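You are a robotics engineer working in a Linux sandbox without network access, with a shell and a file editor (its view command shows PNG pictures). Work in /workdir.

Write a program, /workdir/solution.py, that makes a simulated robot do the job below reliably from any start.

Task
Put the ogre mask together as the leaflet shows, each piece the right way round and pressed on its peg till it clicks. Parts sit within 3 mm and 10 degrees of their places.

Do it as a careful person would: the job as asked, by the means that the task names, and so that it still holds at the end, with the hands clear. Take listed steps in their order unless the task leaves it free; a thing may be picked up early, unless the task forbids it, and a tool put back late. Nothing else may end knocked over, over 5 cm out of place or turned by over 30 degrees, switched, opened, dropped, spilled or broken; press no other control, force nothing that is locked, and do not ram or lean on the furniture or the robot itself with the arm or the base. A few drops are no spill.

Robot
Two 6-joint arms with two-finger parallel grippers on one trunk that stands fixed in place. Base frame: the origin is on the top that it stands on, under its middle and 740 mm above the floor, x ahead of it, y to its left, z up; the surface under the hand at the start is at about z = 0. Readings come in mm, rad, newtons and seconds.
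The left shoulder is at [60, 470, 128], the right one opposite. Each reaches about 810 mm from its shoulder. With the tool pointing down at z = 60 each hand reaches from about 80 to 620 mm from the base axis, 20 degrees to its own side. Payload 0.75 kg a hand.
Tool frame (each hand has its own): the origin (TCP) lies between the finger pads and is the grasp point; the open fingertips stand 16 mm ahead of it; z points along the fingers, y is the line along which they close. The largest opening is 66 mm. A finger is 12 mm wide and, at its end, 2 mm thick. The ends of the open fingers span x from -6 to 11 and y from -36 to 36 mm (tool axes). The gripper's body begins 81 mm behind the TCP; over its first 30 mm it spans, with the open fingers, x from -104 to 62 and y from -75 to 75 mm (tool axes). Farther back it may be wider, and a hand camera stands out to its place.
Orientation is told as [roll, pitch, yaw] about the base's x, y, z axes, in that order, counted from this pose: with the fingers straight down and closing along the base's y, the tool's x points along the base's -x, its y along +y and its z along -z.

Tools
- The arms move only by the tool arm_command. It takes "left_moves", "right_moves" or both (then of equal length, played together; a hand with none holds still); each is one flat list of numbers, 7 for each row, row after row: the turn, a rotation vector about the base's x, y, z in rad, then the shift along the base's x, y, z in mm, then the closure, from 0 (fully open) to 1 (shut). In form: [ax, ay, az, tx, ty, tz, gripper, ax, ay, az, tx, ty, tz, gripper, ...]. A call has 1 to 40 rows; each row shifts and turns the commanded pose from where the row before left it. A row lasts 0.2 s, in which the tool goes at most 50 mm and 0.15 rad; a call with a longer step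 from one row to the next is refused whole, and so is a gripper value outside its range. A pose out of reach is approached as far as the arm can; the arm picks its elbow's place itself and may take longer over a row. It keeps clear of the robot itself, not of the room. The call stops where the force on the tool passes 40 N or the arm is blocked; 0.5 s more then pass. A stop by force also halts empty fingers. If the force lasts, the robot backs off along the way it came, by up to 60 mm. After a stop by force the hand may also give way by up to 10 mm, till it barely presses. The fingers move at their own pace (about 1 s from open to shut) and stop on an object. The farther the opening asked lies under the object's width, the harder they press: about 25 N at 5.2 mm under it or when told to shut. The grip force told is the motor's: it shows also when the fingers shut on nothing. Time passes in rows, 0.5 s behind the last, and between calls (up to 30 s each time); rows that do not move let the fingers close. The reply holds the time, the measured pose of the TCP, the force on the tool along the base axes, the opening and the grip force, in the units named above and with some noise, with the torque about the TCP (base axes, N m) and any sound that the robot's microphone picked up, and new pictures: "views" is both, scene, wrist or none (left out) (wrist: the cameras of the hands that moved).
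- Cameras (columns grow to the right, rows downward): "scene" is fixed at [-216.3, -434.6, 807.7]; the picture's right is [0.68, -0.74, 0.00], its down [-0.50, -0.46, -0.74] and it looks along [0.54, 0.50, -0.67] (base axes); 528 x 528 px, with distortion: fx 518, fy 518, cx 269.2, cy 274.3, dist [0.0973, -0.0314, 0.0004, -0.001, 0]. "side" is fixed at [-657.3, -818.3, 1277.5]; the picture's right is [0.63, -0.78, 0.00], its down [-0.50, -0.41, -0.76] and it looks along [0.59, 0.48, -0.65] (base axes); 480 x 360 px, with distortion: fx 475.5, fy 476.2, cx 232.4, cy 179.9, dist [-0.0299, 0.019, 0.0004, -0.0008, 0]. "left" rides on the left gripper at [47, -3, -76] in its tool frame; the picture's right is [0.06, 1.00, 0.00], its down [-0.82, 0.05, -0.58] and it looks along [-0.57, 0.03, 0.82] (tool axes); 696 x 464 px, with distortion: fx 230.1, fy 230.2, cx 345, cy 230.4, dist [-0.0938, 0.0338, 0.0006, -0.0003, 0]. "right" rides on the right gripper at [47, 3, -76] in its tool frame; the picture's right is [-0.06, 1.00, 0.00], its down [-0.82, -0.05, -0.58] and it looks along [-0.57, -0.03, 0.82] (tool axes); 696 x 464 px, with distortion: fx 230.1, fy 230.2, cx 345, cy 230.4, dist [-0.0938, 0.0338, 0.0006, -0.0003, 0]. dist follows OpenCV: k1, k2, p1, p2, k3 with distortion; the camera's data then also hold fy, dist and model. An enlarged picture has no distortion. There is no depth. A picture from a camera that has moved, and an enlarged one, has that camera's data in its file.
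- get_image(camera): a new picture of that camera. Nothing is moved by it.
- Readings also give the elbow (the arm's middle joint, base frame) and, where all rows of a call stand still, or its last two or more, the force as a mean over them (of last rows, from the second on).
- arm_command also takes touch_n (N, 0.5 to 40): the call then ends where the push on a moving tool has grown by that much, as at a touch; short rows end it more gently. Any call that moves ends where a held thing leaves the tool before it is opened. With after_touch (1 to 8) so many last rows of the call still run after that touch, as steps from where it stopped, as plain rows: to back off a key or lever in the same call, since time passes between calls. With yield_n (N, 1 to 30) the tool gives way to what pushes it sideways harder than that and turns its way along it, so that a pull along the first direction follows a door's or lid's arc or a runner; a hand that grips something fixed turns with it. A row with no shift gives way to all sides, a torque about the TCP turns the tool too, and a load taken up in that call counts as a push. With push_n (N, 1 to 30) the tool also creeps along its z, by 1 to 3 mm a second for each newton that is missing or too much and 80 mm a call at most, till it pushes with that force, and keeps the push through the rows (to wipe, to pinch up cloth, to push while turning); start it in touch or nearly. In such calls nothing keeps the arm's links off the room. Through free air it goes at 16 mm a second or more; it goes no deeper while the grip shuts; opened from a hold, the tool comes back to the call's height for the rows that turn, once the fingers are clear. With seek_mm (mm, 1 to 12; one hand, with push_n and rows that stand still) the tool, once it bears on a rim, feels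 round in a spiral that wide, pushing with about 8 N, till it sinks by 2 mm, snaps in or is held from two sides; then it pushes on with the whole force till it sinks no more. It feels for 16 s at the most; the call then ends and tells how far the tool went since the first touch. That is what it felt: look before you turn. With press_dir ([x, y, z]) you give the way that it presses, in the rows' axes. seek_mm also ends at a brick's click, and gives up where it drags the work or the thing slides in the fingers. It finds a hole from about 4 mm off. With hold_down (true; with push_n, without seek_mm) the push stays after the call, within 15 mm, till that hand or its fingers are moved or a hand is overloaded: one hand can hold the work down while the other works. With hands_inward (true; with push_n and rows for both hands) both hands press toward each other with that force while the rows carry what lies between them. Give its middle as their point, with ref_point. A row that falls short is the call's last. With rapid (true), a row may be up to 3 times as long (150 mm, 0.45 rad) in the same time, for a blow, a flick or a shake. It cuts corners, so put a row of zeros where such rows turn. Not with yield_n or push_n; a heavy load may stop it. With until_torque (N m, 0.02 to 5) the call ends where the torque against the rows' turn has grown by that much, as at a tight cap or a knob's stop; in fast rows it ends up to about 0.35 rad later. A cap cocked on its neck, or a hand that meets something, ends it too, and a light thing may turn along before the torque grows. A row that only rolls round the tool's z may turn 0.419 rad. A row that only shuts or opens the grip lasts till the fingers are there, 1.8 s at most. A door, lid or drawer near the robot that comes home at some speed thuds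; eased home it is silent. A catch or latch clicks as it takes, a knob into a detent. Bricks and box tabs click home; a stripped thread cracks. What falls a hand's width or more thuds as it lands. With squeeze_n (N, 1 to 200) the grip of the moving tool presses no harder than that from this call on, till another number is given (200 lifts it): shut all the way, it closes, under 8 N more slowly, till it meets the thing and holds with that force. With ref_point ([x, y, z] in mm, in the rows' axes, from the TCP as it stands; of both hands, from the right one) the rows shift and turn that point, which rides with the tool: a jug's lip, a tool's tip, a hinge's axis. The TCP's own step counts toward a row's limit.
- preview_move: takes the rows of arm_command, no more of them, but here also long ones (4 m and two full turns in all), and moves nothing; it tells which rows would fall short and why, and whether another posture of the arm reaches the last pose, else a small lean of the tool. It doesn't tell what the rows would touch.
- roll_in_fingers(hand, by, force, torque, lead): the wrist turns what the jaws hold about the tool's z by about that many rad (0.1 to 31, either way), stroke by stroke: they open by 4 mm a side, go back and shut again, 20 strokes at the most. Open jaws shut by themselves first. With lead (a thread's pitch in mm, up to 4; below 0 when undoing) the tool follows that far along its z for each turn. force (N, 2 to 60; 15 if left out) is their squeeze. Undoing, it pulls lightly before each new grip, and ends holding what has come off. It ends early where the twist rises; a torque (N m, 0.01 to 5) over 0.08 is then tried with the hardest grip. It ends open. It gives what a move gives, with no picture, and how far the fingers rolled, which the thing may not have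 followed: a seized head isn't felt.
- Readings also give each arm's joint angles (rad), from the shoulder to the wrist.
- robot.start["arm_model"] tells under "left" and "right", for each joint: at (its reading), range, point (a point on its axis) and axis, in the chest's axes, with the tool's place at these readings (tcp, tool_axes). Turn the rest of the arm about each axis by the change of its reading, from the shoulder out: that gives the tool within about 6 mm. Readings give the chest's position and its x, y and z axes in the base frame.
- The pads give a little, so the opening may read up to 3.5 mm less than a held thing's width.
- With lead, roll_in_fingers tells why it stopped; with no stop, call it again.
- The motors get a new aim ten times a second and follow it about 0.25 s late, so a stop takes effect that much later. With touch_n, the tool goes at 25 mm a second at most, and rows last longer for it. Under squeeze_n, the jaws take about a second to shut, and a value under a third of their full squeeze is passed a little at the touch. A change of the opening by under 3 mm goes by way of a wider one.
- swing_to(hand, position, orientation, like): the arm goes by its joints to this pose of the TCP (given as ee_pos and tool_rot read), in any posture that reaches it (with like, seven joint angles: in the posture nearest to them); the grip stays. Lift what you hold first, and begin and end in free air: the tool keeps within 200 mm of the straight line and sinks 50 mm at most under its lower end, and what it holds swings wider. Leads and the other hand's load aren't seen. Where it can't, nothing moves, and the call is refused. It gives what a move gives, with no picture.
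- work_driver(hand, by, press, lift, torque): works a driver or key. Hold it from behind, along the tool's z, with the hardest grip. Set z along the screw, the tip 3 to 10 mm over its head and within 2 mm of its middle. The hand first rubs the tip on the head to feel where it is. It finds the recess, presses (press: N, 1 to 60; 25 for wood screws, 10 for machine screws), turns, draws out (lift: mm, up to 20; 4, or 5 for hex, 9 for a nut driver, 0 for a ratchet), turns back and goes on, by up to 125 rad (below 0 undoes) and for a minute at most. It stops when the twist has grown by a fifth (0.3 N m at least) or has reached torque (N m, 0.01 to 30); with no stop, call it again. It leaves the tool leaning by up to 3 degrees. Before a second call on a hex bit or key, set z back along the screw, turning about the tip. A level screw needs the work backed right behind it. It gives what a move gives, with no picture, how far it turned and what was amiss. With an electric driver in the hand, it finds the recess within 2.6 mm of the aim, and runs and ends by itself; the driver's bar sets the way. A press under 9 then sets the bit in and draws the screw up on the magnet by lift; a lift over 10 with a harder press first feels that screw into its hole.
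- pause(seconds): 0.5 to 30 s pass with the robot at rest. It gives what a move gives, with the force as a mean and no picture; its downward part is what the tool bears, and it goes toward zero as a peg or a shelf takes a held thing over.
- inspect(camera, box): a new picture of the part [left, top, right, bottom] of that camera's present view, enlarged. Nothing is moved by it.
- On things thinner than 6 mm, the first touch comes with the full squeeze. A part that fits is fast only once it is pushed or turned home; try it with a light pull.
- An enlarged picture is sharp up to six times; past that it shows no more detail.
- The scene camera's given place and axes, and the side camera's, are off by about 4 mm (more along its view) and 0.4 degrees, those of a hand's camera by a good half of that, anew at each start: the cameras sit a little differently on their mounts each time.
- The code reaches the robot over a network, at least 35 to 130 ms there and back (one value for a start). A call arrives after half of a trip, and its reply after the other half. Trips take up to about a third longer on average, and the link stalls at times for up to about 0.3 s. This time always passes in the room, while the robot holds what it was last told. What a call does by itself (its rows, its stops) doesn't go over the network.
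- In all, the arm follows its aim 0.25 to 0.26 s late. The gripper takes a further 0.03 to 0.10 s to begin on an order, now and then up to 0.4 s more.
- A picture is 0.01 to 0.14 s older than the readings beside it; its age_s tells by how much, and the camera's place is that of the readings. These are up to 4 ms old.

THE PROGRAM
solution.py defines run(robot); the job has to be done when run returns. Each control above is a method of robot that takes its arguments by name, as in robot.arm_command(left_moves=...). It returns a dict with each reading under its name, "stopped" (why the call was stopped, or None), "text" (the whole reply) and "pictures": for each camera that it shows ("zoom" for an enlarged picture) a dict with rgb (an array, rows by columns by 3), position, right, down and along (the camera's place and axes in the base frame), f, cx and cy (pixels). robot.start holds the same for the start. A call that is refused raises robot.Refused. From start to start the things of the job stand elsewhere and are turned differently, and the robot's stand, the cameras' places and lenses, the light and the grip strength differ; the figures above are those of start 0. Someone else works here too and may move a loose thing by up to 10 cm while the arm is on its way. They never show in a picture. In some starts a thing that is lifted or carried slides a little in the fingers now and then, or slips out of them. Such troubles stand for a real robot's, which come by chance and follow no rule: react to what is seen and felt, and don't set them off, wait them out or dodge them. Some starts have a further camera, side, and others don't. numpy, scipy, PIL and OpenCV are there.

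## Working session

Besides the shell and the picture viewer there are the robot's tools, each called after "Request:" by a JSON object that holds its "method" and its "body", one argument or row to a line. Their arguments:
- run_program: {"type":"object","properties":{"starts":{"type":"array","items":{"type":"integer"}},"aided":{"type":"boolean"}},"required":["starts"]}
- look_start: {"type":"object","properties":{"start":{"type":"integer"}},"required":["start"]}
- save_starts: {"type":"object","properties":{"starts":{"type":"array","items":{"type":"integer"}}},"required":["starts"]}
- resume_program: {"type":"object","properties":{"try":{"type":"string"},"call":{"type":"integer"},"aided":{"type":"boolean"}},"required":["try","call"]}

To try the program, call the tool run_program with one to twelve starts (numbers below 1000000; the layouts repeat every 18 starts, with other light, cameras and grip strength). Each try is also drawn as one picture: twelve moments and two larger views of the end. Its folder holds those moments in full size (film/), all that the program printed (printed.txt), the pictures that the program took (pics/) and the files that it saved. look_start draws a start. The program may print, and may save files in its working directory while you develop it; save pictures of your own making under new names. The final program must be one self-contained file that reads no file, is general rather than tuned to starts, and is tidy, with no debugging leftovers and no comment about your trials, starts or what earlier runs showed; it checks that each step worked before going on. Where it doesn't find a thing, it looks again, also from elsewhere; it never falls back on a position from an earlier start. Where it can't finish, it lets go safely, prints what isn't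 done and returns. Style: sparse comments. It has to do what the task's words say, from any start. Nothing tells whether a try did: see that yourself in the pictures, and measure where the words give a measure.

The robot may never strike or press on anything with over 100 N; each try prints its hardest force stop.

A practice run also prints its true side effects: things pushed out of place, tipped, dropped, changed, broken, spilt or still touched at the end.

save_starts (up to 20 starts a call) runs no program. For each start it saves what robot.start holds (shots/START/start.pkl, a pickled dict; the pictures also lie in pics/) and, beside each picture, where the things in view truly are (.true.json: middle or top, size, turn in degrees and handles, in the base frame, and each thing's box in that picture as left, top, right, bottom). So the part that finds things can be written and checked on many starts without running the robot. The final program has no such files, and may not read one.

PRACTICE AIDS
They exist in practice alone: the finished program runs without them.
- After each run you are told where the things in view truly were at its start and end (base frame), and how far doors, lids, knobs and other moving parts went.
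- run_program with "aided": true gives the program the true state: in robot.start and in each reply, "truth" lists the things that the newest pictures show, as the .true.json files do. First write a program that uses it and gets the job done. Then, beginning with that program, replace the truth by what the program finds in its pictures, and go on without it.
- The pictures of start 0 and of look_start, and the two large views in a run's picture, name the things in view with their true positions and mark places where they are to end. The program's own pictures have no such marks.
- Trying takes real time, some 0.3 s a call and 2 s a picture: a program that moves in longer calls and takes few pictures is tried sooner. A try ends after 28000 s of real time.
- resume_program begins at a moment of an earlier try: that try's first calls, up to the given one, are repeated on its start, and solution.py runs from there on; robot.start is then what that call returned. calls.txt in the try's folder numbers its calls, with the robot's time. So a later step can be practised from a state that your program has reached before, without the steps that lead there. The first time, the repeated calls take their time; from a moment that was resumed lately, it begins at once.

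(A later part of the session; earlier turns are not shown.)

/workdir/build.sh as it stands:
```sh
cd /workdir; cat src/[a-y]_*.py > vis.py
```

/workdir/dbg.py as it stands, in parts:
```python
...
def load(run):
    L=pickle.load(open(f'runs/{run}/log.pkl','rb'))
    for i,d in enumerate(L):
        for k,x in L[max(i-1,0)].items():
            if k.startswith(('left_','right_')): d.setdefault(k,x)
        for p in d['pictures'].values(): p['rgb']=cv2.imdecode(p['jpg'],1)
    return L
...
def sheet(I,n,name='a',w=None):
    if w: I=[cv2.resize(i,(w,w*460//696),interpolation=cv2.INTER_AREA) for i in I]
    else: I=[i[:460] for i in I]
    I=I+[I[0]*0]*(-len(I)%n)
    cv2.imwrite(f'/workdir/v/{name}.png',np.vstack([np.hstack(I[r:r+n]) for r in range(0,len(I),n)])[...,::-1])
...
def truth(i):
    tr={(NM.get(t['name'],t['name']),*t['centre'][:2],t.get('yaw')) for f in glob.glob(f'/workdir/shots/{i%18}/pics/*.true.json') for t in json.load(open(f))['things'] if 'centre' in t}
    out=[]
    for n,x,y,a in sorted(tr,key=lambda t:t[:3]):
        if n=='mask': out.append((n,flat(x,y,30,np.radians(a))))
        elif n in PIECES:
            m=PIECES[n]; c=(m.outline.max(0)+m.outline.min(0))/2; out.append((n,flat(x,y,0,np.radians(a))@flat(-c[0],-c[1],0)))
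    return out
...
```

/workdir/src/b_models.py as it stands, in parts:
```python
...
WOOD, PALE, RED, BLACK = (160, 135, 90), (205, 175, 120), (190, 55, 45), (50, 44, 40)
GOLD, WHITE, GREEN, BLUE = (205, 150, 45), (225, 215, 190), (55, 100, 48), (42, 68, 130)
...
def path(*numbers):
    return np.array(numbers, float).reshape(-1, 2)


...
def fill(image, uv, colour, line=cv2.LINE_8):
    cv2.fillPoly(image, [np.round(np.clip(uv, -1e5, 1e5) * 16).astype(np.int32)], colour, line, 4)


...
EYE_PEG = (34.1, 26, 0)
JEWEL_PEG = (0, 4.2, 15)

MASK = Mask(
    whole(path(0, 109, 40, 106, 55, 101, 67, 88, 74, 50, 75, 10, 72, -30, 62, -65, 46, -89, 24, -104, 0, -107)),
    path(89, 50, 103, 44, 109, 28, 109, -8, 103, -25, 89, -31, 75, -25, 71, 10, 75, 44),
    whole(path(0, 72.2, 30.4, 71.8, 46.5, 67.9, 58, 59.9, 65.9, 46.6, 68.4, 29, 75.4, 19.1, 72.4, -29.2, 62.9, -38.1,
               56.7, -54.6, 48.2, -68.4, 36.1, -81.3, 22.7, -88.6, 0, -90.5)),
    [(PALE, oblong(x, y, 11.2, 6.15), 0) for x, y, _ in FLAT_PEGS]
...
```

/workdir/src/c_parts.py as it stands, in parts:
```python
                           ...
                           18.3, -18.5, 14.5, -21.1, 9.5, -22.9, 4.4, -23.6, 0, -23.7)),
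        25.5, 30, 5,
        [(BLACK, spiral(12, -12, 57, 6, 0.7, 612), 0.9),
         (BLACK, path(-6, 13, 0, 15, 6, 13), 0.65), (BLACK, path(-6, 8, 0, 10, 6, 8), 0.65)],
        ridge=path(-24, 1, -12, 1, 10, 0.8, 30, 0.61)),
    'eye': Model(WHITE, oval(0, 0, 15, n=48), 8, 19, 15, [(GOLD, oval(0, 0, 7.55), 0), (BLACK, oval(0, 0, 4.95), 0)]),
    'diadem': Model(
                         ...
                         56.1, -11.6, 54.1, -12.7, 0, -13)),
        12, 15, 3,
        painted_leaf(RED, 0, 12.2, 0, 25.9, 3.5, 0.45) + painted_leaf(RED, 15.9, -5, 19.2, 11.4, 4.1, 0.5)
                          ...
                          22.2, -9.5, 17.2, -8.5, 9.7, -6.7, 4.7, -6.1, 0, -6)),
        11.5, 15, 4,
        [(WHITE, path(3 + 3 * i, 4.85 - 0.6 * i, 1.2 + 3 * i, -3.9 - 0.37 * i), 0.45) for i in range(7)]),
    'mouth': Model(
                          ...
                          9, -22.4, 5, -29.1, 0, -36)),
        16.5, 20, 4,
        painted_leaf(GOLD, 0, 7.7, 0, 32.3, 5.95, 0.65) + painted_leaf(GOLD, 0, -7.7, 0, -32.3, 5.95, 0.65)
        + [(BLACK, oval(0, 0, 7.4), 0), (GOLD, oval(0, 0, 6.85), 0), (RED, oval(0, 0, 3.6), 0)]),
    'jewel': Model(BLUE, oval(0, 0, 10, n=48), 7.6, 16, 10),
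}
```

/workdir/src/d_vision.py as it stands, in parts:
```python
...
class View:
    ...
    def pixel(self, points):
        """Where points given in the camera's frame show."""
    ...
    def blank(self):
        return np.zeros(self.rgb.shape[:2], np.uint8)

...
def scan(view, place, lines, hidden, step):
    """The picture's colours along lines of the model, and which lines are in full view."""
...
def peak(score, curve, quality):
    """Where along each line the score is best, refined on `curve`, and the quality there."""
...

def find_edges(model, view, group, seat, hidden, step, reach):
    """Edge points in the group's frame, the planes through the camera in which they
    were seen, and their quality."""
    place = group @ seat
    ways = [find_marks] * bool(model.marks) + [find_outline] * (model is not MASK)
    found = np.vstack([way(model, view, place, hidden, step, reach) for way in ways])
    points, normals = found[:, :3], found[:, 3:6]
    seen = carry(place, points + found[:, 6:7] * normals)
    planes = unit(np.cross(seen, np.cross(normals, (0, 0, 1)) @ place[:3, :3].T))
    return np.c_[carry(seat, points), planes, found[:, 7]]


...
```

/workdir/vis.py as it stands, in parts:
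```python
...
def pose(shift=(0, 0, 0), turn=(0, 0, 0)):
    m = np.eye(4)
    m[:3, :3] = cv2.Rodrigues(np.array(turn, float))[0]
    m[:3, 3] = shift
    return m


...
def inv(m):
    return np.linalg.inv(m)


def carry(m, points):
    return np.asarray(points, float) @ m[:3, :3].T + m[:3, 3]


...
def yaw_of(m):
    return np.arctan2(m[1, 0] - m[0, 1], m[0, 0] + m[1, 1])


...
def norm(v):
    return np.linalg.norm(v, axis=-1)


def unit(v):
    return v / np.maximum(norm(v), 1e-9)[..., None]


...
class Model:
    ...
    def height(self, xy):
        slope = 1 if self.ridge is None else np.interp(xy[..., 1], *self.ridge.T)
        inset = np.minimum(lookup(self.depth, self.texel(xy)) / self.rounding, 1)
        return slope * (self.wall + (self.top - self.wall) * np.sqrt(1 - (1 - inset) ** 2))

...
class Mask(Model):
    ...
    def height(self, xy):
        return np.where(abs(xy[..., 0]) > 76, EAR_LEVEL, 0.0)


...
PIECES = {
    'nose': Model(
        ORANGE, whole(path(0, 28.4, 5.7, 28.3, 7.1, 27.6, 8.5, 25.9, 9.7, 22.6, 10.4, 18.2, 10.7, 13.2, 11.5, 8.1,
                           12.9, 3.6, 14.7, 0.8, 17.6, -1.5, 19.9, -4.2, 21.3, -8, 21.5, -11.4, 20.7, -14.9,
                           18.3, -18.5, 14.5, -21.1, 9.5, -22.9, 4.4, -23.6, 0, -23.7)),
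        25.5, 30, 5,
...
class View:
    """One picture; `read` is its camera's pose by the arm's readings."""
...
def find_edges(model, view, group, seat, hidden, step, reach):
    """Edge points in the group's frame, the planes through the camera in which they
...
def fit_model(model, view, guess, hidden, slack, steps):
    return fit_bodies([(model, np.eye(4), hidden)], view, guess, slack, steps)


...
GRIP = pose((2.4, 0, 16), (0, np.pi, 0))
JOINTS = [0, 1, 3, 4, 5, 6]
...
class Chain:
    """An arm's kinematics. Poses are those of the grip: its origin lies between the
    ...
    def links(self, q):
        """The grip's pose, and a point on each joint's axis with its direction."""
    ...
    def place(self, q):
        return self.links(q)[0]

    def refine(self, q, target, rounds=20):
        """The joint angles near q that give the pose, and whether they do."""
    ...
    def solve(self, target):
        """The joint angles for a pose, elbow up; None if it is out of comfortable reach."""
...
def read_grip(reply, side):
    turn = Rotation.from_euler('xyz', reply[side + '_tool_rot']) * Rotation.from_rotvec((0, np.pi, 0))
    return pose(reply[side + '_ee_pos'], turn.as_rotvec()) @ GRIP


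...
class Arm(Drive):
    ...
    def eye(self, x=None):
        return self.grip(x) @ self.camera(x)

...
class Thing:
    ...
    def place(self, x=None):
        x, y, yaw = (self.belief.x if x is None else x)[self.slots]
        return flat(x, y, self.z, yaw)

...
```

View /workdir/v/a.png

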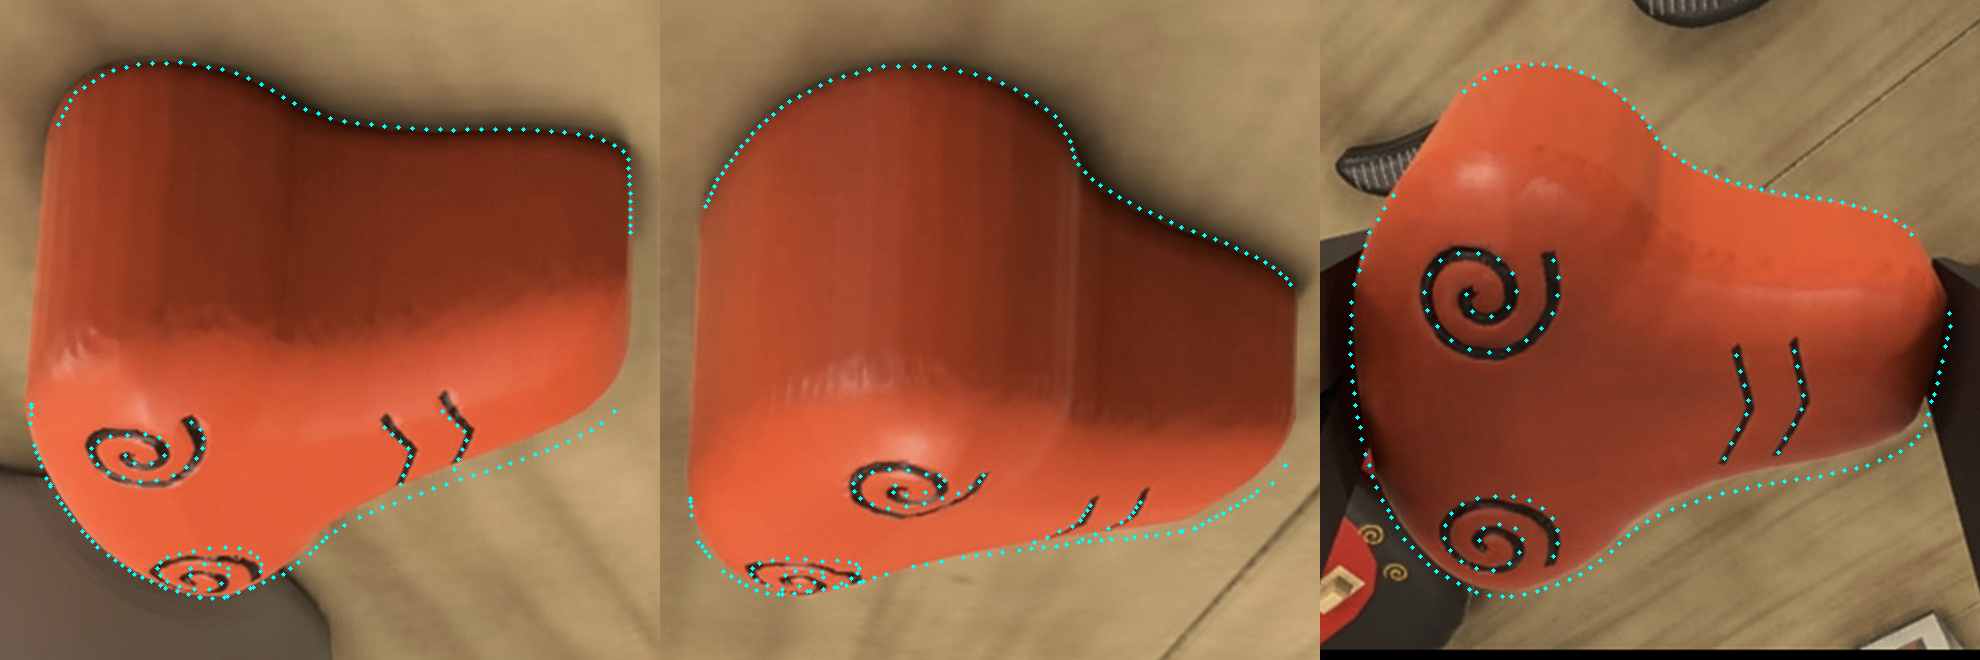

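```bash
cd /workdir; cat > u6.py <<'E'
from dbg import *
import copy,sys
from scipy.optimize import least_squares
data=pickle.load(open('tops.pkl','rb'))
def make(m,t):
    n=copy.copy(m); n.wall,n.rounding=t[:2]
    if m.ridge is not None: n.ridge=np.c_[[-24,-12,0,12,29],[t[2],1,*t[3:]]]
    return n
for name in sys.argv[1].split(','):
    m=PIECES[name]; t=np.array([m.wall,m.rounding]+([1,.9,.78,.61] if m.ridge is not None else []),float)
    if name=='nose': t[:2]=22,9
    D=[(View(p),h,g) for k,p,h,g,_ in data[name]]; P=[d[2] for d in D]; t0=t.copy(); sc=np.array([1,1,.03,.03,.03,.03])[:len(t)]
    for it in range(6):
        n=make(m,t); H=np.diag(1/(3*sc)**2); b=H@(t-t0); sh=[]
        for i,(v,h,g) in enumerate(D):
            f=fit_model(n,v,P[i],h,[5,5,5,.03,.03,.1],[(.6,4),(.35,4)]); P[i]=f.place; sh.append(f.share)
            F=find_edges(n,v,P[i],np.eye(4),h,.35,4); p,pl,q=F[:,:3],F[:,3:6],F[:,6]; ac=pl@P[i][:3,:3]; e=(carry(P[i],p)*pl).sum(1)
            w=q/(1+(e/.4)**2)**2/.5**2; J=np.hstack([ac,np.cross(p,ac)])
            K=np.array([(make(m,t+d*.1).height(p[None,:,:2])[0]-n.height(p[None,:,:2])[0])/(.1*d.max())*(p[:,2]>.1)*ac[:,2] for d in np.diag(sc)]).T
            A=J.T@(J*w[:,None])+np.diag(1/np.array([5,5,5,.03,.03,.1])**2); C=J.T@(K*w[:,None])
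            H+=K.T@(K*w[:,None])-C.T@np.linalg.solve(A,C); b+=K.T@(w*e)-C.T@np.linalg.solve(A,J.T@(w*e))
        t=t-np.linalg.solve(H,b)
        if it in(0,5): print(name,np.round(t,3).tolist(),np.sqrt(np.diag(np.linalg.inv(H))),np.mean(sh).round(3))
E
python3 u6.py "nose,eye,diadem,eyebrow,mouth,moustache,ear ornament,jewel"
```

```text
nose [21.907, 8.716, 1.006, 0.895, 0.762, 0.579] [0.52 0.58 0.02 0.01 0.01 0.01] 0.891
nose [20.805, 8.161, 1.023, 0.896, 0.745, 0.555] [0.57 0.49 0.01 0.01 0.01 0.01] 0.949
eye [7.363, 16.274] [0.22 0.66] 0.974
eye [7.141, 16.761] [0.22 0.65] 0.974
diadem [12.651, 4.217] [0.15 0.17] 0.915
diadem [12.402, 5.346] [0.09 0.27] 0.92
eyebrow [11.605, 4.248] [0.26 0.48] 0.854
eyebrow [11.717, 4.575] [0.23 0.52] 0.866
mouth [12.438, 4.359] [0.15 0.34] 0.93
mouth [12.729, 5.156] [0.08 0.55] 0.934
moustache [11.534, 5.379] [0.17 0.49] 0.806
moustache [11.458, 7.404] [0.11 0.6 ] 0.812
ear ornament [17.316, 6.112] [0.45 1.7 ] 0.968
ear ornament [17.18, 6.279] [0.38 2.  ] 0.961
jewel [7.132, 10.467] [0.38 0.7 ] 0.995
jewel [6.7, 10.784] [0.37 0.66] 0.995
```

```bash
cd /workdir; python3 - <<'E'
s=open('src/c_parts.py').read()
s=s.replace("25.5, 30, 5,","21, 30, 8,").replace("path(-24, 1, -12, 1, 10, 0.8, 30, 0.61)","path(-12, 1, 0, 0.9, 12, 0.75, 29, 0.56)")
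s=s.replace("n=48), 8, 19, 15","n=48), 7.8, 19, 15").replace("12, 15, 3,","12.4, 15, 5,").replace("11.5, 15, 4,\n        [(WHITE","11.7, 15, 4.6,\n        [(WHITE").replace("11.5, 15, 4,\n        [(BLACK","12.6, 15, 5,\n        [(BLACK").replace("11.5, 15, 4,\n        [(GOLD","11.5, 15, 6.5,\n        [(GOLD").replace("16.5, 20, 4,","17.2, 20, 6,").replace("7.6, 16, 10","7.3, 16, 10")
open('src/c_parts.py','w').write(s)
s=open('src/b_models.py').read()
s=s.replace("JEWEL_PEG = (0, 4.2, 15)","JEWEL_PEG = (0, 3, 15)")
open('src/b_models.py','w').write(s)
E
bash build.sh
cat > x1.py <<'E'
from dbg import *
for i in range(18):
    T=truth(i); M=dict(T)['mask']
    print(i,'mask',M[:2,3].round(),round(np.degrees(yaw_of(M))),' '.join(f"{n[:4]}({P[0,3]:.0f},{P[1,3]:.0f},{np.degrees(yaw_of(P)):.0f})" for n,P in T if n!='mask'))
im=np.full((900,1500,3),255,np.uint8)
I=[]
for i in range(18):
    im=np.full((420,400,3),255,np.uint8); px=lambda p:np.c_[220-p[:,1]/2,370-p[:,0]/2]
    for n,P in truth(i):
        m=MASK if n=='mask' else PIECES[n]
        fill(im,px(carry(P,np.c_[m.outline,0*m.outline[:,0]])),(200,60,50) if n=='mask' else (150,150,150) if n=='eye' else m.colour)
    for y,c in ((470,(0,0,255)),(-470,(0,160,0))): cv2.circle(im,(220-y//2,340),295,c,1)
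    cv2.circle(im,(220,370),22,(0,0,0),1); cv2.putText(im,str(i),(5,20),0,.7,(0,0,0),2); cv2.rectangle(im,(0,0),(399,419),(0,0,0)); I.append(im[:,:320])
cv2.imwrite('v/a.png',np.vstack([np.hstack(I[r:r+6]) for r in (0,6,12)])[...,::-1])
E
python3 x1.py >/dev/null; ls start0/pics
```

```text
000_left.json
000_left.png
000_right.json
000_right.png
000_scene.json
000_scene.png
000_side.json
000_side.png
```

View /workdir/v/a.png

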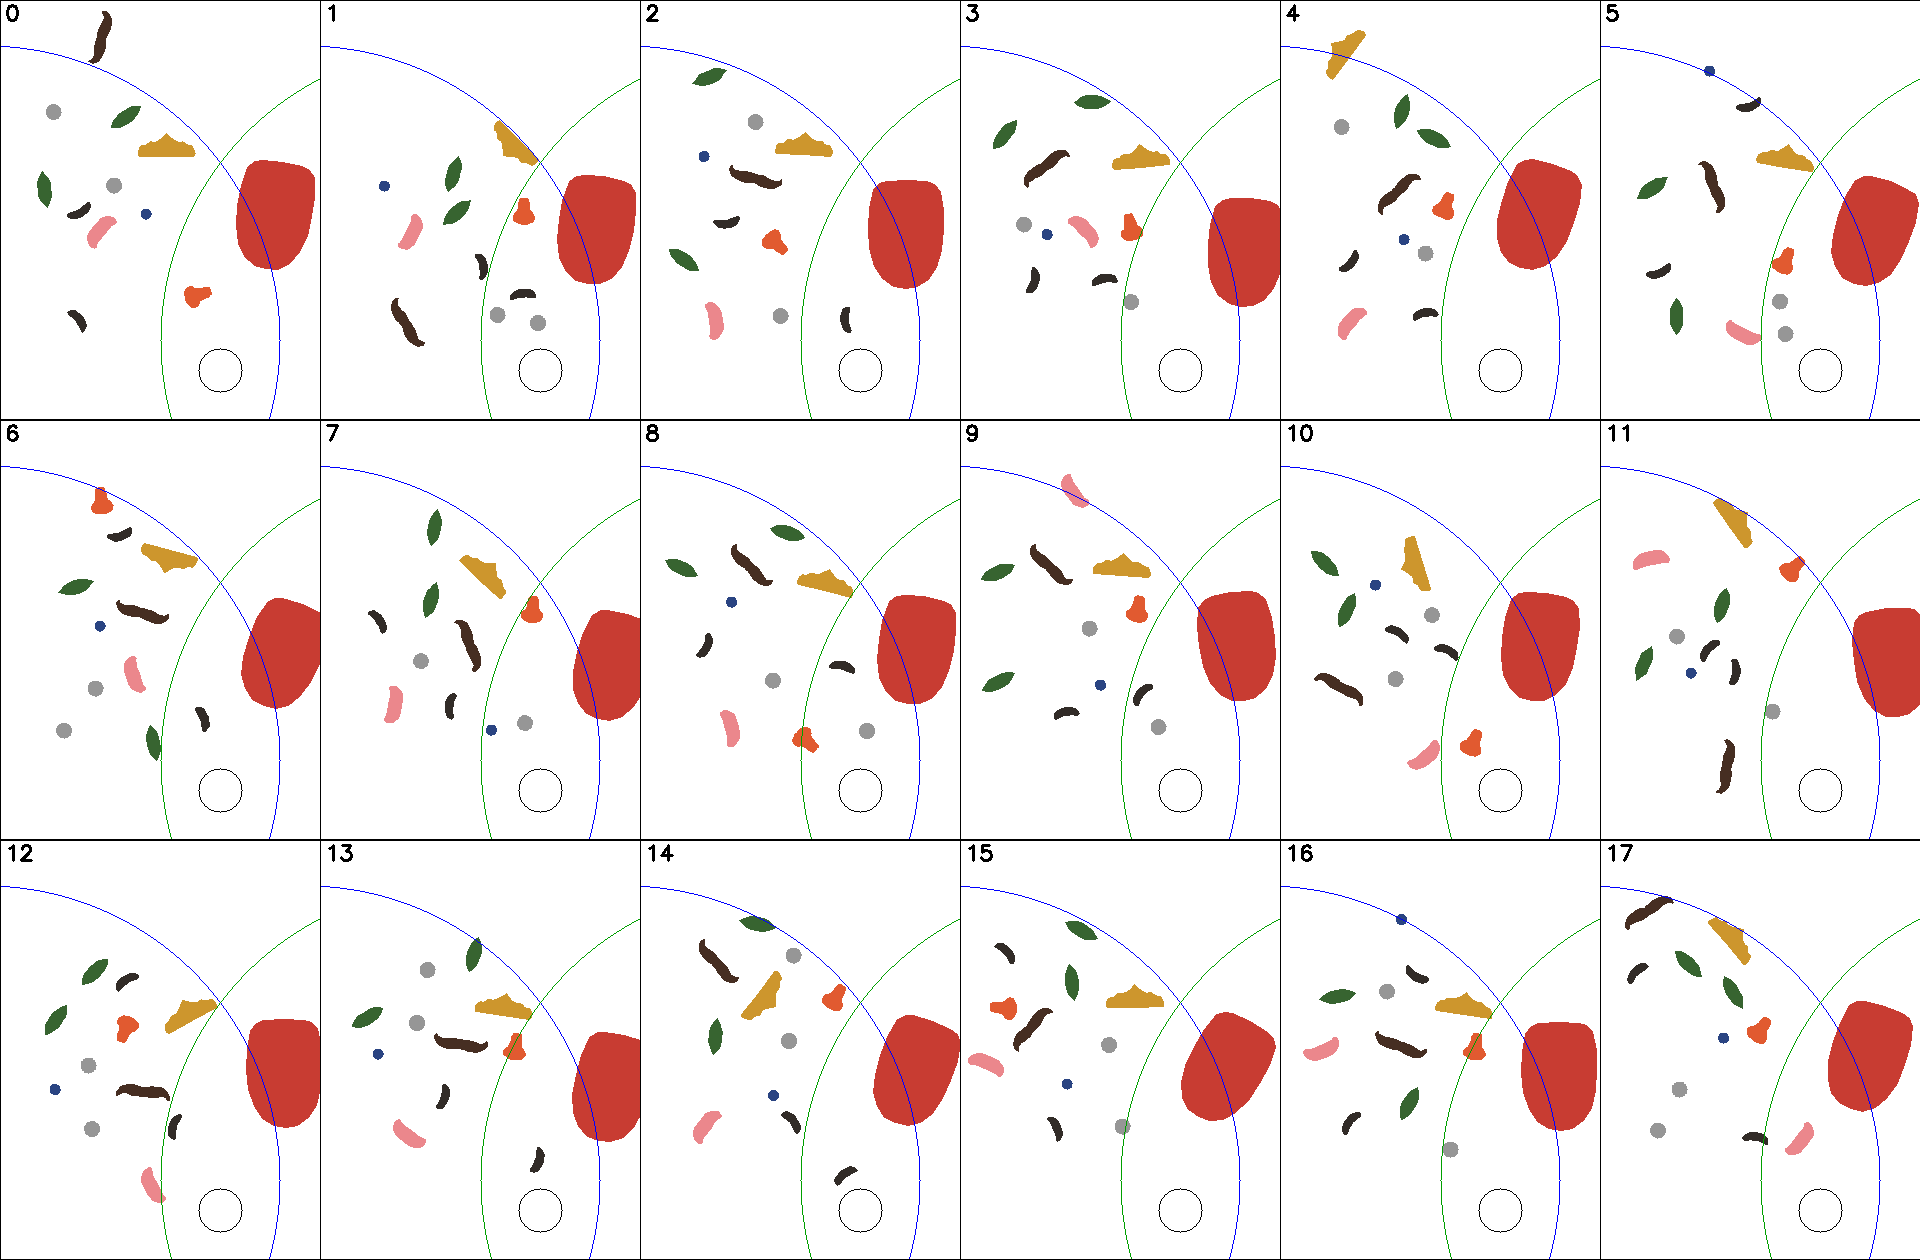

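View /workdir/start0/pics/000_scene.png

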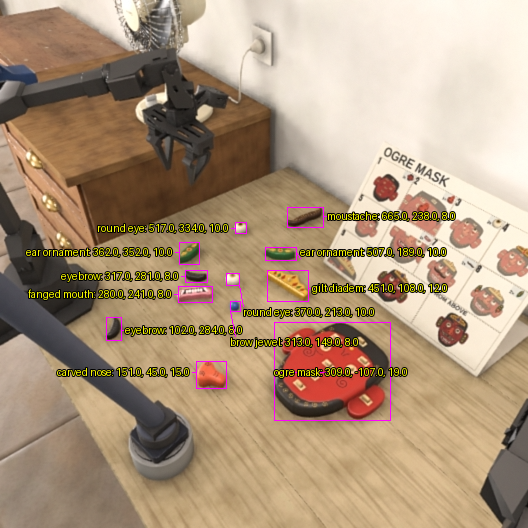

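```bash
cd /workdir; ls runs; cat > k6.py <<'E'
from dbg import *
import sys
# integrate the commanded pose and compare the lead of each joint with the torque that the force reading implies
for run,side in (('010_start1','right'),('013_start10','left')):
    try: L=load(run)
    except Exception as e: print(e); continue
    C=Chain(L[0],side); cmd=None; X=[];Y=[]
    for d in L:
        if d['call'] not in('start','arm_command'): continue
        q=C.refine(np.array(d[side+'_joint angles'])[JOINTS],read_grip(d,side),3)[0]
        if cmd is None: cmd=read_grip(d,side)@inv(GRIP); continue
        if side+'_moves' not in d['kw']: continue
        for r in np.reshape(d['kw'][side+'_moves'],(-1,7)):
            cmd[:3,:3]=pose(turn=r[:3])[:3,:3]@cmd[:3,:3]; cmd[:3,3]+=r[3:6]
        if d['stopped'] or 'out of reach' in d['text']: print('break',d['stopped'],len(X)); break
        qc=C.refine(q,cmd@GRIP)[0]; G,P,A=C.links(q); tcp=(G@inv(GRIP))[:3,3]
        tau=np.cross(A,tcp-P)@d[side+'_ft_force']/1000+A@d[side+'_wrist_torque']
        X.append(qc-q); Y.append(-tau)
    X=np.array(X);Y=np.array(Y); print(run,len(X))
    for j in range(6):
        k=np.polyfit(X[:,j],Y[:,j],1); print(j,'K',k.round(2),'corr',np.corrcoef(X[:,j],Y[:,j])[0,1].round(2),'lead sd',X[:,j].std().round(4),'tau sd',Y[:,j].std().round(2),'res',(Y[:,j]-np.polyval(k,X[:,j])).std().round(2))
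E
python3 k6.py
```

```text
002_start10
003_start10
004_start10
005_start10
006_start10
007_start10
007_start3
008_start0
008_start13
008_start2
008_start7
009_start0
010_start0
011_start10
012_start10
013_start10
[Errno 2] No such file or directory: 'runs/010_start1/log.pkl'
013_start10 198
0 K [6.02 0.06] corr 0.11 lead sd 0.0056 tau sd 0.31 res 0.31
1 K [47.08 -0.03] corr 0.5 lead sd 0.0122 tau sd 1.15 res 1.0
2 K [91.8   0.84] corr 0.52 lead sd 0.0114 tau sd 2.02 res 1.72
3 K [-0.46 -0.02] corr -0.03 lead sd 0.009 tau sd 0.15 res 0.15
4 K [-15.32  -0.17] corr -0.15 lead sd 0.0123 tau sd 1.24 res 1.22
5 K [0.1  0.01] corr 0.02 lead sd 0.01 tau sd 0.04 res 0.04
```

```bash
cd /workdir; cat > k6.py <<'E'
from dbg import *
import sys
for run,side in (('010_start0','right'),('013_start10','left'),('008_start0','right')):
    L=load(run)
    C=Chain(L[0],side); X=[];Y=[]; prev=None
    for d in L:
        if d['call'] not in('start','arm_command'): continue
        q=C.refine(np.array(d[side+'_joint angles'])[JOINTS],read_grip(d,side),3)[0]
        G,P,A=C.links(q); tcp=(G@inv(GRIP))[:3,3]
        tau=-(np.cross(A,tcp-P)@d[side+'_ft_force']/1000+A@d[side+'_wrist_torque'])
        if prev is not None and side+'_moves' in d['kw'] and not d['stopped'] and 'out of reach' not in d['text'] and abs(q-prev[0]).max()<.15:
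            cmd=C.place(prev[0])@inv(GRIP)
            for r in np.reshape(d['kw'][side+'_moves'],(-1,7)):
                cmd[:3,:3]=pose(turn=r[:3])[:3,:3]@cmd[:3,:3]; cmd[:3,3]+=r[3:6]
            X.append(C.refine(q,cmd@GRIP)[0]-q); Y.append(tau-prev[1])
        prev=q,tau
    X=np.array(X);Y=np.array(Y); print(run,len(X))
    if len(X)<3: continue
    for j in range(6):
        k=np.polyfit(X[:,j],Y[:,j],1); print(j,'K',k.round(2),'corr',np.corrcoef(X[:,j],Y[:,j])[0,1].round(2),'lead sd',X[:,j].std().round(4),'tau sd',Y[:,j].std().round(2),'res',(Y[:,j]-np.polyval(k,X[:,j])).std().round(2))
E
python3 k6.py
```

```text
010_start0 31
0 K [48.08 -0.02] corr 0.28 lead sd 0.002 tau sd 0.35 res 0.34
1 K [35.07  0.25] corr 0.19 lead sd 0.0077 tau sd 1.44 res 1.41
2 K [190.11   0.07] corr 0.75 lead sd 0.0085 tau sd 2.15 res 1.42
3 K [17.46 -0.01] corr 0.28 lead sd 0.0023 tau sd 0.15 res 0.14
4 K [-81.63  -0.15] corr -0.39 lead sd 0.0055 tau sd 1.15 res 1.06
5 K [-0.77  0.  ] corr -0.08 lead sd 0.003 tau sd 0.03 res 0.03
013_start10 50
0 K [35.82  0.03] corr 0.31 lead sd 0.0026 tau sd 0.3 res 0.29
1 K [26.36 -0.08] corr 0.13 lead sd 0.0036 tau sd 0.74 res 0.73
2 K [-15.4   -0.14] corr -0.06 lead sd 0.0038 tau sd 1.03 res 1.03
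3 K [11.27  0.01] corr 0.37 lead sd 0.0039 tau sd 0.12 res 0.11
4 K [59.51 -0.03] corr 0.49 lead sd 0.005 tau sd 0.61 res 0.54
5 K [-0.84  0.  ] corr -0.07 lead sd 0.0051 tau sd 0.06 res 0.06
008_start0 2
```

```bash
cd /workdir; python3 - <<'E'
s=open('src/d_vision.py').read()
old=s[s.index("def find_edges("):s.index("    points, normals = found[:, :3], found[:, 3:6]\n")]
new='''def find_fingers(width, view, place, hidden, step, reach):
    """The same for the edges of the open fingers, which are darker than the table."""
    points, outward = [], []
    for side in (1, -1):
        corners = np.array([(-10.1, 10.7, 15), (-5.2, 2, 0), (-5.2, 0, 0), (5.2, 0, 0), (10.1, 0, 15)])
        corners = (corners + (0, width / 2, 0)) * (1, side, 1)
        for a, b in zip(corners, corners[1:]):
            along = a + (b - a) * np.linspace(0.15, 0.85, int(norm(b - a)))[:, None]
            points.append(along)
            outward.append(unit(np.cross(b - a, inv(place)[:3, 3] - along)) * side)
    points, outward = np.vstack(points), np.vstack(outward)
    offsets = np.arange(-2 - reach, 3 + reach)[:, None] * step
    values, clear = scan(view, place, points[:, None] + offsets * outward[:, None], hidden, step)
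    windows = np.lib.stride_tricks.sliding_window_view(values[..., 0], 5, 1)
    rise = windows @ (-1, -1, 0, 1, 1)
    clean = rise / (windows.sum(-1) + 20)
    shift, quality = peak(rise * abs(clean), rise, (clean - 0.1) / 0.1)
    return np.c_[points, outward, shift * step, quality][clear]


def find_edges(model, view, group, seat, hidden, step, reach):
    """Edge points in the group's frame, the planes through the camera in which they
    were seen, and their quality. A number for a model means the fingers, opened so far."""
    place = group @ seat
    if isinstance(model, Model):
        ways = [find_marks] * bool(model.marks) + [find_outline] * (model is not MASK)
    else:
        ways = [find_fingers]
    found = np.vstack([way(model, view, place, hidden, step, reach) for way in ways])
'''
s=s.replace(old,new)
s=s.replace("""    planes = unit(np.cross(seen, np.cross(normals, (0, 0, 1)) @ place[:3, :3].T))
""","""    planes = unit(np.cross(seen, np.cross(normals, up) @ place[:3, :3].T))
""").replace("""    seen = carry(place, points + found[:, 6:7] * normals)
""","""    seen = carry(place, points + found[:, 6:7] * normals)
    up = (0, 0, 1) if isinstance(model, Model) else inv(place)[:3, 3] - points
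""")
open('src/d_vision.py','w').write(s)
E
bash build.sh; cat > x1.py <<'E'
from dbg import *
I=[]
for run in ('013_start10','008_start0','008_start13','008_start2'):
  L=load(run)
  for side in ('left','right'):
    for d in [d for d in L if side in d['pictures']][:3]:
        v=View(d['pictures'][side]); g=inv(v.read)@read_grip(d,side)
        f=fit_model(d[side+'_grip_width'],v,g,v.blank(),[3,3,3,1e-3,1e-3,1e-3],[(1,5),(.6,4),(.4,3)])
        print(run,side,round(f.share,2),(inv(g)@f.place)[:3,3],d[side+'_grip_width'])
    F=find_edges(d[side+'_grip_width'],v,f.place,np.eye(4),v.blank(),.4,3); im=cv2.resize(v.rgb[200:330,220:470],None,fx=3,fy=3,interpolation=cv2.INTER_CUBIC).clip(0,255).astype(np.uint8)
    for u,q in zip((v.pixel(carry(f.place,F[:,:3]))-(220,200))*3+1,F[:,6]): cv2.circle(im,tuple(np.round(u).astype(int)),1,(0,255,255) if q>.5 else (255,0,0),-1)
    I.append(im)
sheet(I[:4],2)
E
python3 x1.py
```

```text
013_start10 left 0.45 [-1.39 -1.78 -0.27] 66.0
013_start10 left 0.44 [ 0.64 -2.51 -0.36] 66.0
013_start10 left 0.44 [-0.85 -1.53  1.92] 66.0
013_start10 right 0.4 [-1.72 -1.31  3.09] 66.1
008_start0 left 0.42 [-0.71 -1.    0.21] 65.7
008_start0 left 0.6 [-0.57 -1.25  1.35] 65.7
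008_start0 left 0.57 [-0.28 -2.59  0.91] 65.7
008_start0 right 0.49 [-1.75 -2.38  0.42] 66.1
008_start0 right 0.49 [ 0.33 -0.99  0.53] 66.1
008_start0 right 0.5 [-1.38 -2.74  0.39] 66.1
008_start13 left 0.46 [ 1.61 -1.59  1.71] 66.0
008_start13 left 0.57 [ 2.28 -2.28  0.97] 66.0
008_start13 left 0.48 [2.11 0.6  0.85] 66.0
008_start13 right 0.51 [-0.43  0.04  0.74] 65.8
008_start13 right 0.51 [-3.21 -0.74  0.89] 65.8
008_start13 right 0.51 [-0.95  0.25  0.61] 65.8Traceback (most recent call last):
  File "/workdir/x1.py", line 4, in <module>
    L=load(run)
  File "/workdir/dbg.py", line 4, in load
    L=pickle.load(open(f'runs/{run}/log.pkl','rb'))
                  ~~~~^^^^^^^^^^^^^^^^^^^^^^^^^^^^
FileNotFoundError: [Errno 2] No such file or directory: 'runs/008_start2/log.pkl'
```

View /workdir/v/a.png

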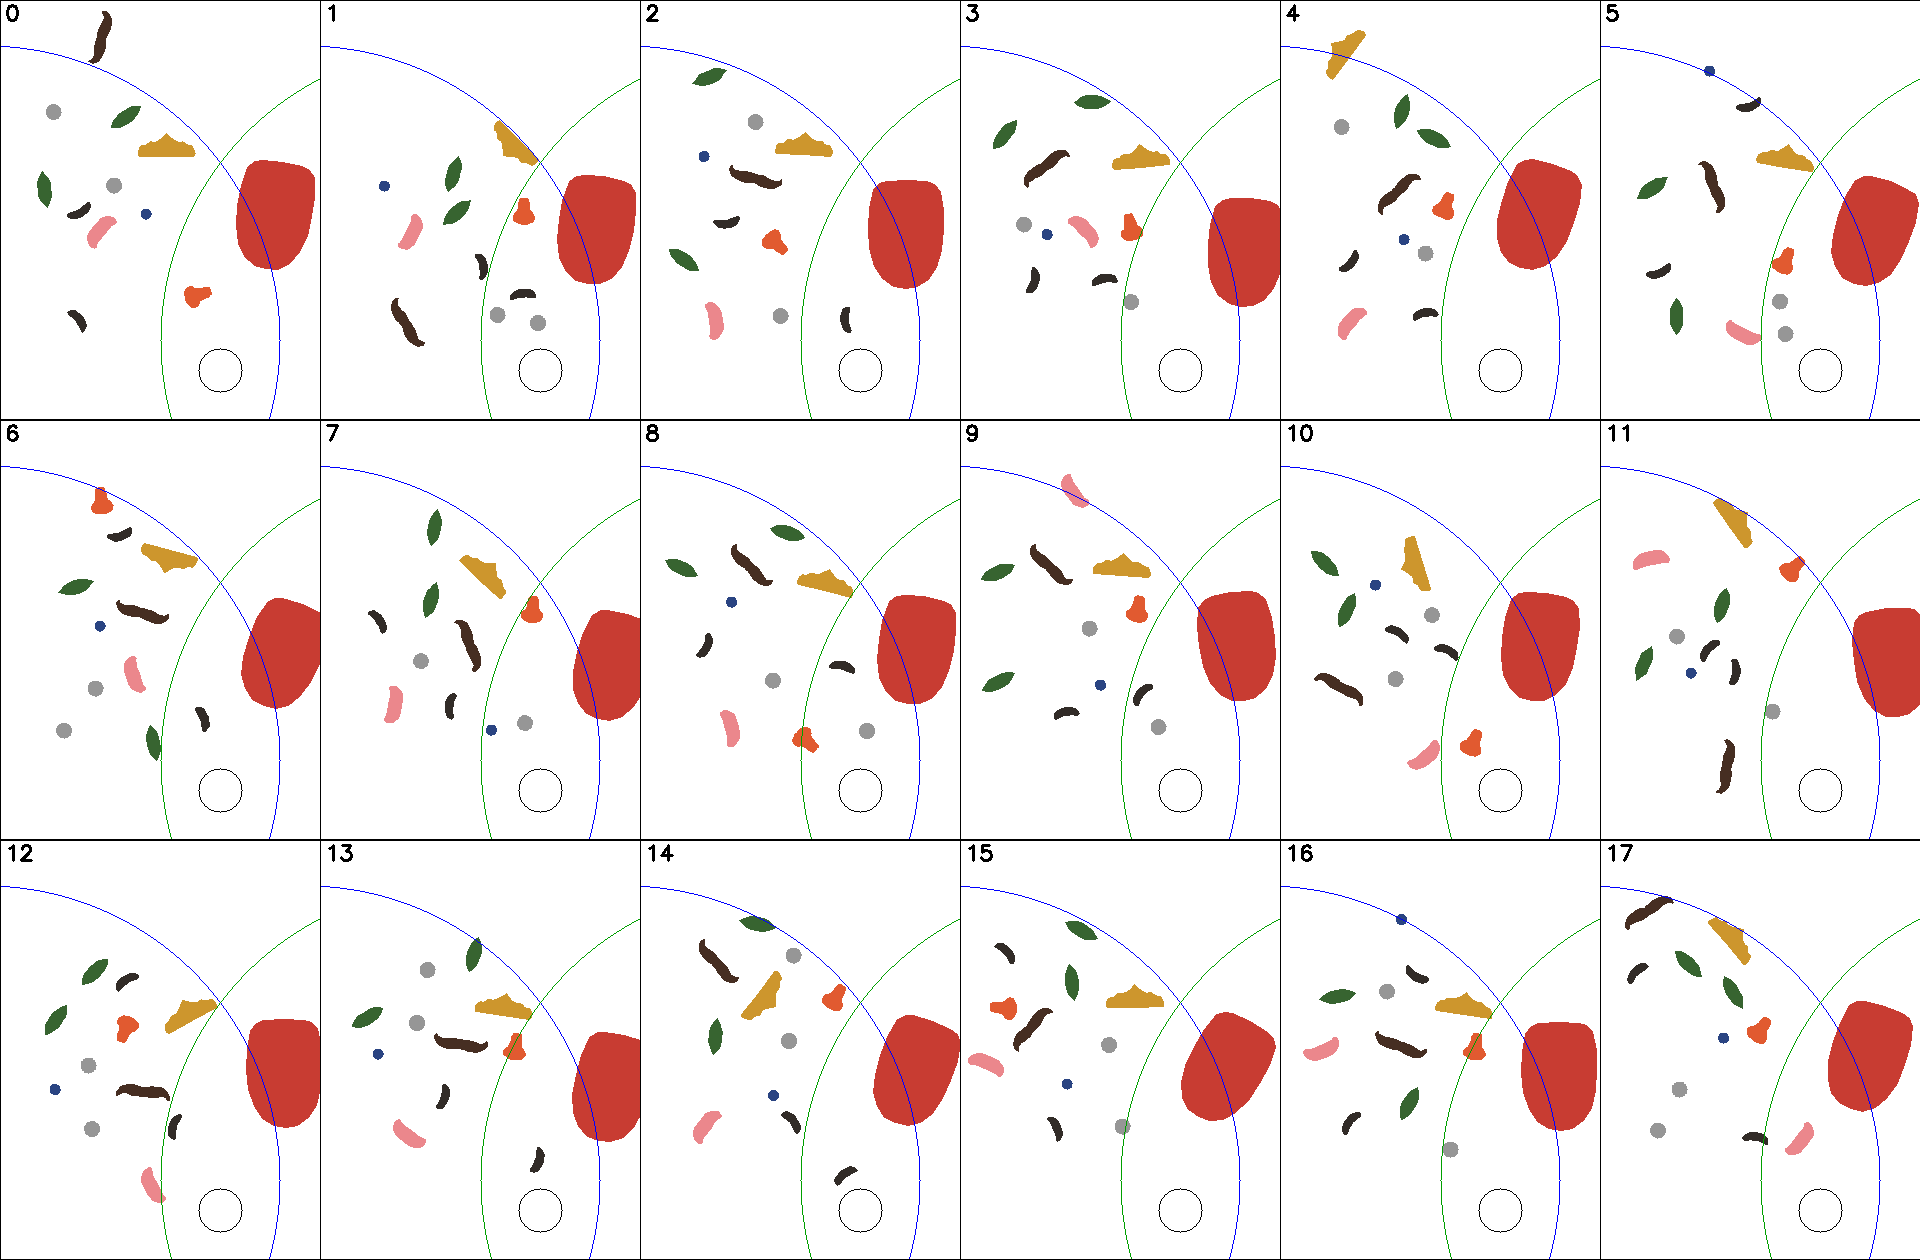

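```bash
cd /workdir; sed -i 's/inv(place)\[:3, 3\] - along)) \* side)/along - inv(place)[:3, 3])) * side)/' src/d_vision.py; bash build.sh; sed -i "s/,'008_start2'//" x1.py; python3 x1.py
```

```text
013_start10 left 0.0 [0. 0. 0.] 66.0
013_start10 left 0.16 [-0.4   0.23 -0.22] 66.0
013_start10 left 0.02 [-0.97 -0.   -0.41] 66.0
013_start10 right 0.0 [-0.08 -0.01 -0.03] 66.1
008_start0 left 0.05 [-0.44 -0.34 -0.08] 65.7
008_start0 left 0.02 [ 0.16  0.44 -0.05] 65.7
008_start0 left 0.0 [-0.08  0.01 -0.03] 65.7
008_start0 right 0.0 [0. 0. 0.] 66.1
008_start0 right 0.0 [0. 0. 0.] 66.1
008_start0 right 0.0 [0. 0. 0.] 66.1
008_start13 left 0.1 [ 0.22 -0.1   0.1 ] 66.0
008_start13 left 0.05 [-0.3  -0.01 -0.11] 66.0
008_start13 left 0.0 [ 0.  0. -0.] 66.0
008_start13 right 0.07 [-2.8  -0.15 -0.97] 65.8
008_start13 right 0.0 [0. 0. 0.] 65.8
008_start13 right 0.01 [ 0.09  0.14 -0.03] 65.8
```

```bash
cd /workdir; sed -i 's/along - inv(place)\[:3, 3\])) \* side)/inv(place)[:3, 3] - along)) * side)/' src/d_vision.py; bash build.sh; cat > x1.py <<'E'
from dbg import *
L=load('013_start10'); I=[]
for d in [d for d in L if d['tag']=='grasp' and 'zoom' in d['pictures']][2:9:3]+[d for d in L if 'left' in d['pictures']][2:3]:
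    v=View(list(d['pictures'].values())[0]); g=inv(v.read)@read_grip(d,'left'); w=d['left_grip_width']
    f=fit_model(w,v,g,v.blank(),[3,3,3,1e-3,1e-3,1e-3],[(1,5),(.6,4),(.4,3)]); print(f.share,(inv(g)@f.place)[:3,3])
    F=find_edges(w,v,f.place,np.eye(4),v.blank(),.4,3); im=v.rgb.clip(0,255).astype(np.uint8)
    for u,q in zip(v.pixel(carry(f.place,F[:,:3])),F[:,6]): cv2.circle(im,tuple(np.round(u).astype(int)),1,(0,255,255) if q>.5 else (255,0,0),-1)
    I.append(im)
sheet(I,2)
E
python3 x1.py
```

```text
0.5609756097560976 [-0.19 -1.43  1.02]
0.7166666666666667 [-1.53 -2.09  0.04]
0.5 [-1.02 -0.99 -0.84]
0.4433576628049154 [-0.85 -1.53  1.92]
```

View /workdir/v/a.png

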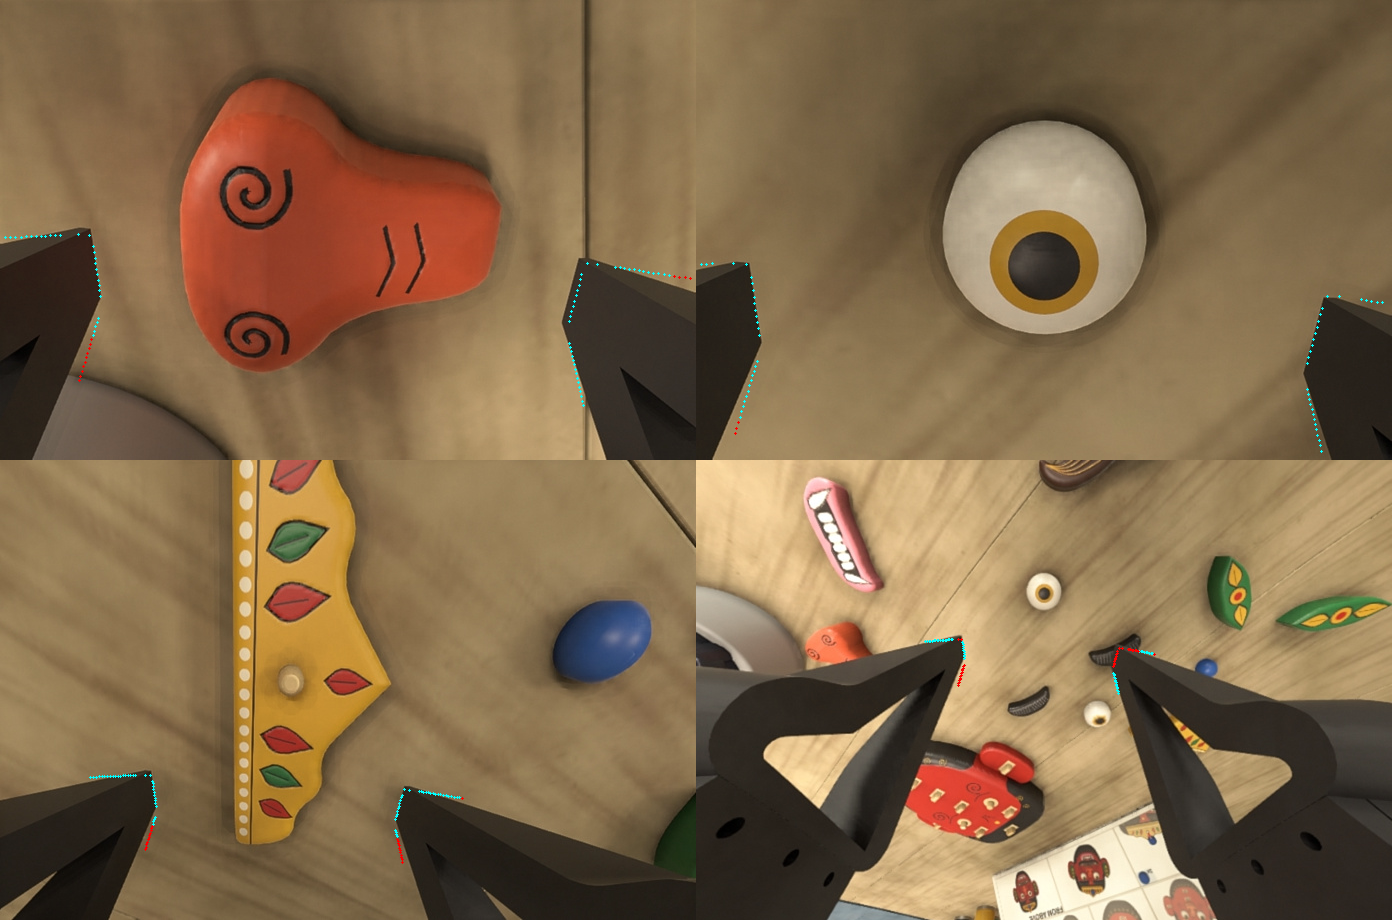

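```bash
cd /workdir; cat > x1.py <<'E'
from dbg import *
import vis
from scipy.optimize import least_squares
L=load('013_start10')
D=[d for d in L if d['tag']=='grasp' and 'zoom' in d['pictures']]
v=View(D[2]['pictures']['zoom']); g=inv(v.read)@read_grip(D[2],'left'); w=D[2]['left_grip_width']
# hand-read points on the outline of both fingers: (side, edge, u, v)
P=[(-1,0,0,246),(-1,0,40,237),(-1,0,79,228),(-1,1,90,229),(-1,2,91,232),(-1,2,101,294),(-1,3,101,296),(-1,3,68,375),(-1,3,33,459),(1,0,696,291),(1,0,640,274),(1,0,590,260),(1,1,579,258),(1,2,578,260),(1,2,562,320),(1,3,562,322),(1,3,585,400),(1,3,603,459)]
def res(x):
    G=g@pose(x[:3]); a,f1,f2,f3=x[3:]; r=[]
    for s,e,uu,vv in P:
        c=(np.array([(-a-15*f1,2+15*f2,15),(-a,2,0),(-a,0,0),(a,0,0),(a+15*f1,15*f3,15)])+(0,w/2,0))*(1,-s*S,1)
        p,q=v.pixel(carry(G,c[e:e+2])); r.append(np.cross(unit(q-p),np.array([uu,vv])-p))
    return np.r_[r,(f2-.58)*20,f3*10]
for S in (1,-1):
    o=least_squares(res,[0,0,0,5.2,.2,.58,0]); print(o.x,o.cost)
E
python3 x1.py 2>&1 | grep -v -i deprec
```

```text
  p,q=v.pixel(carry(G,c[e:e+2])); r.append(np.cross(unit(q-p),np.array([uu,vv])-p))
[751099.02   1142.98 -71425.4  721794.81      0.44      0.57      0.45] 117765.07662299422
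[-0.5  -1.96 -0.51  4.92  0.17  0.56 -0.  ] 9.40786859796715
```

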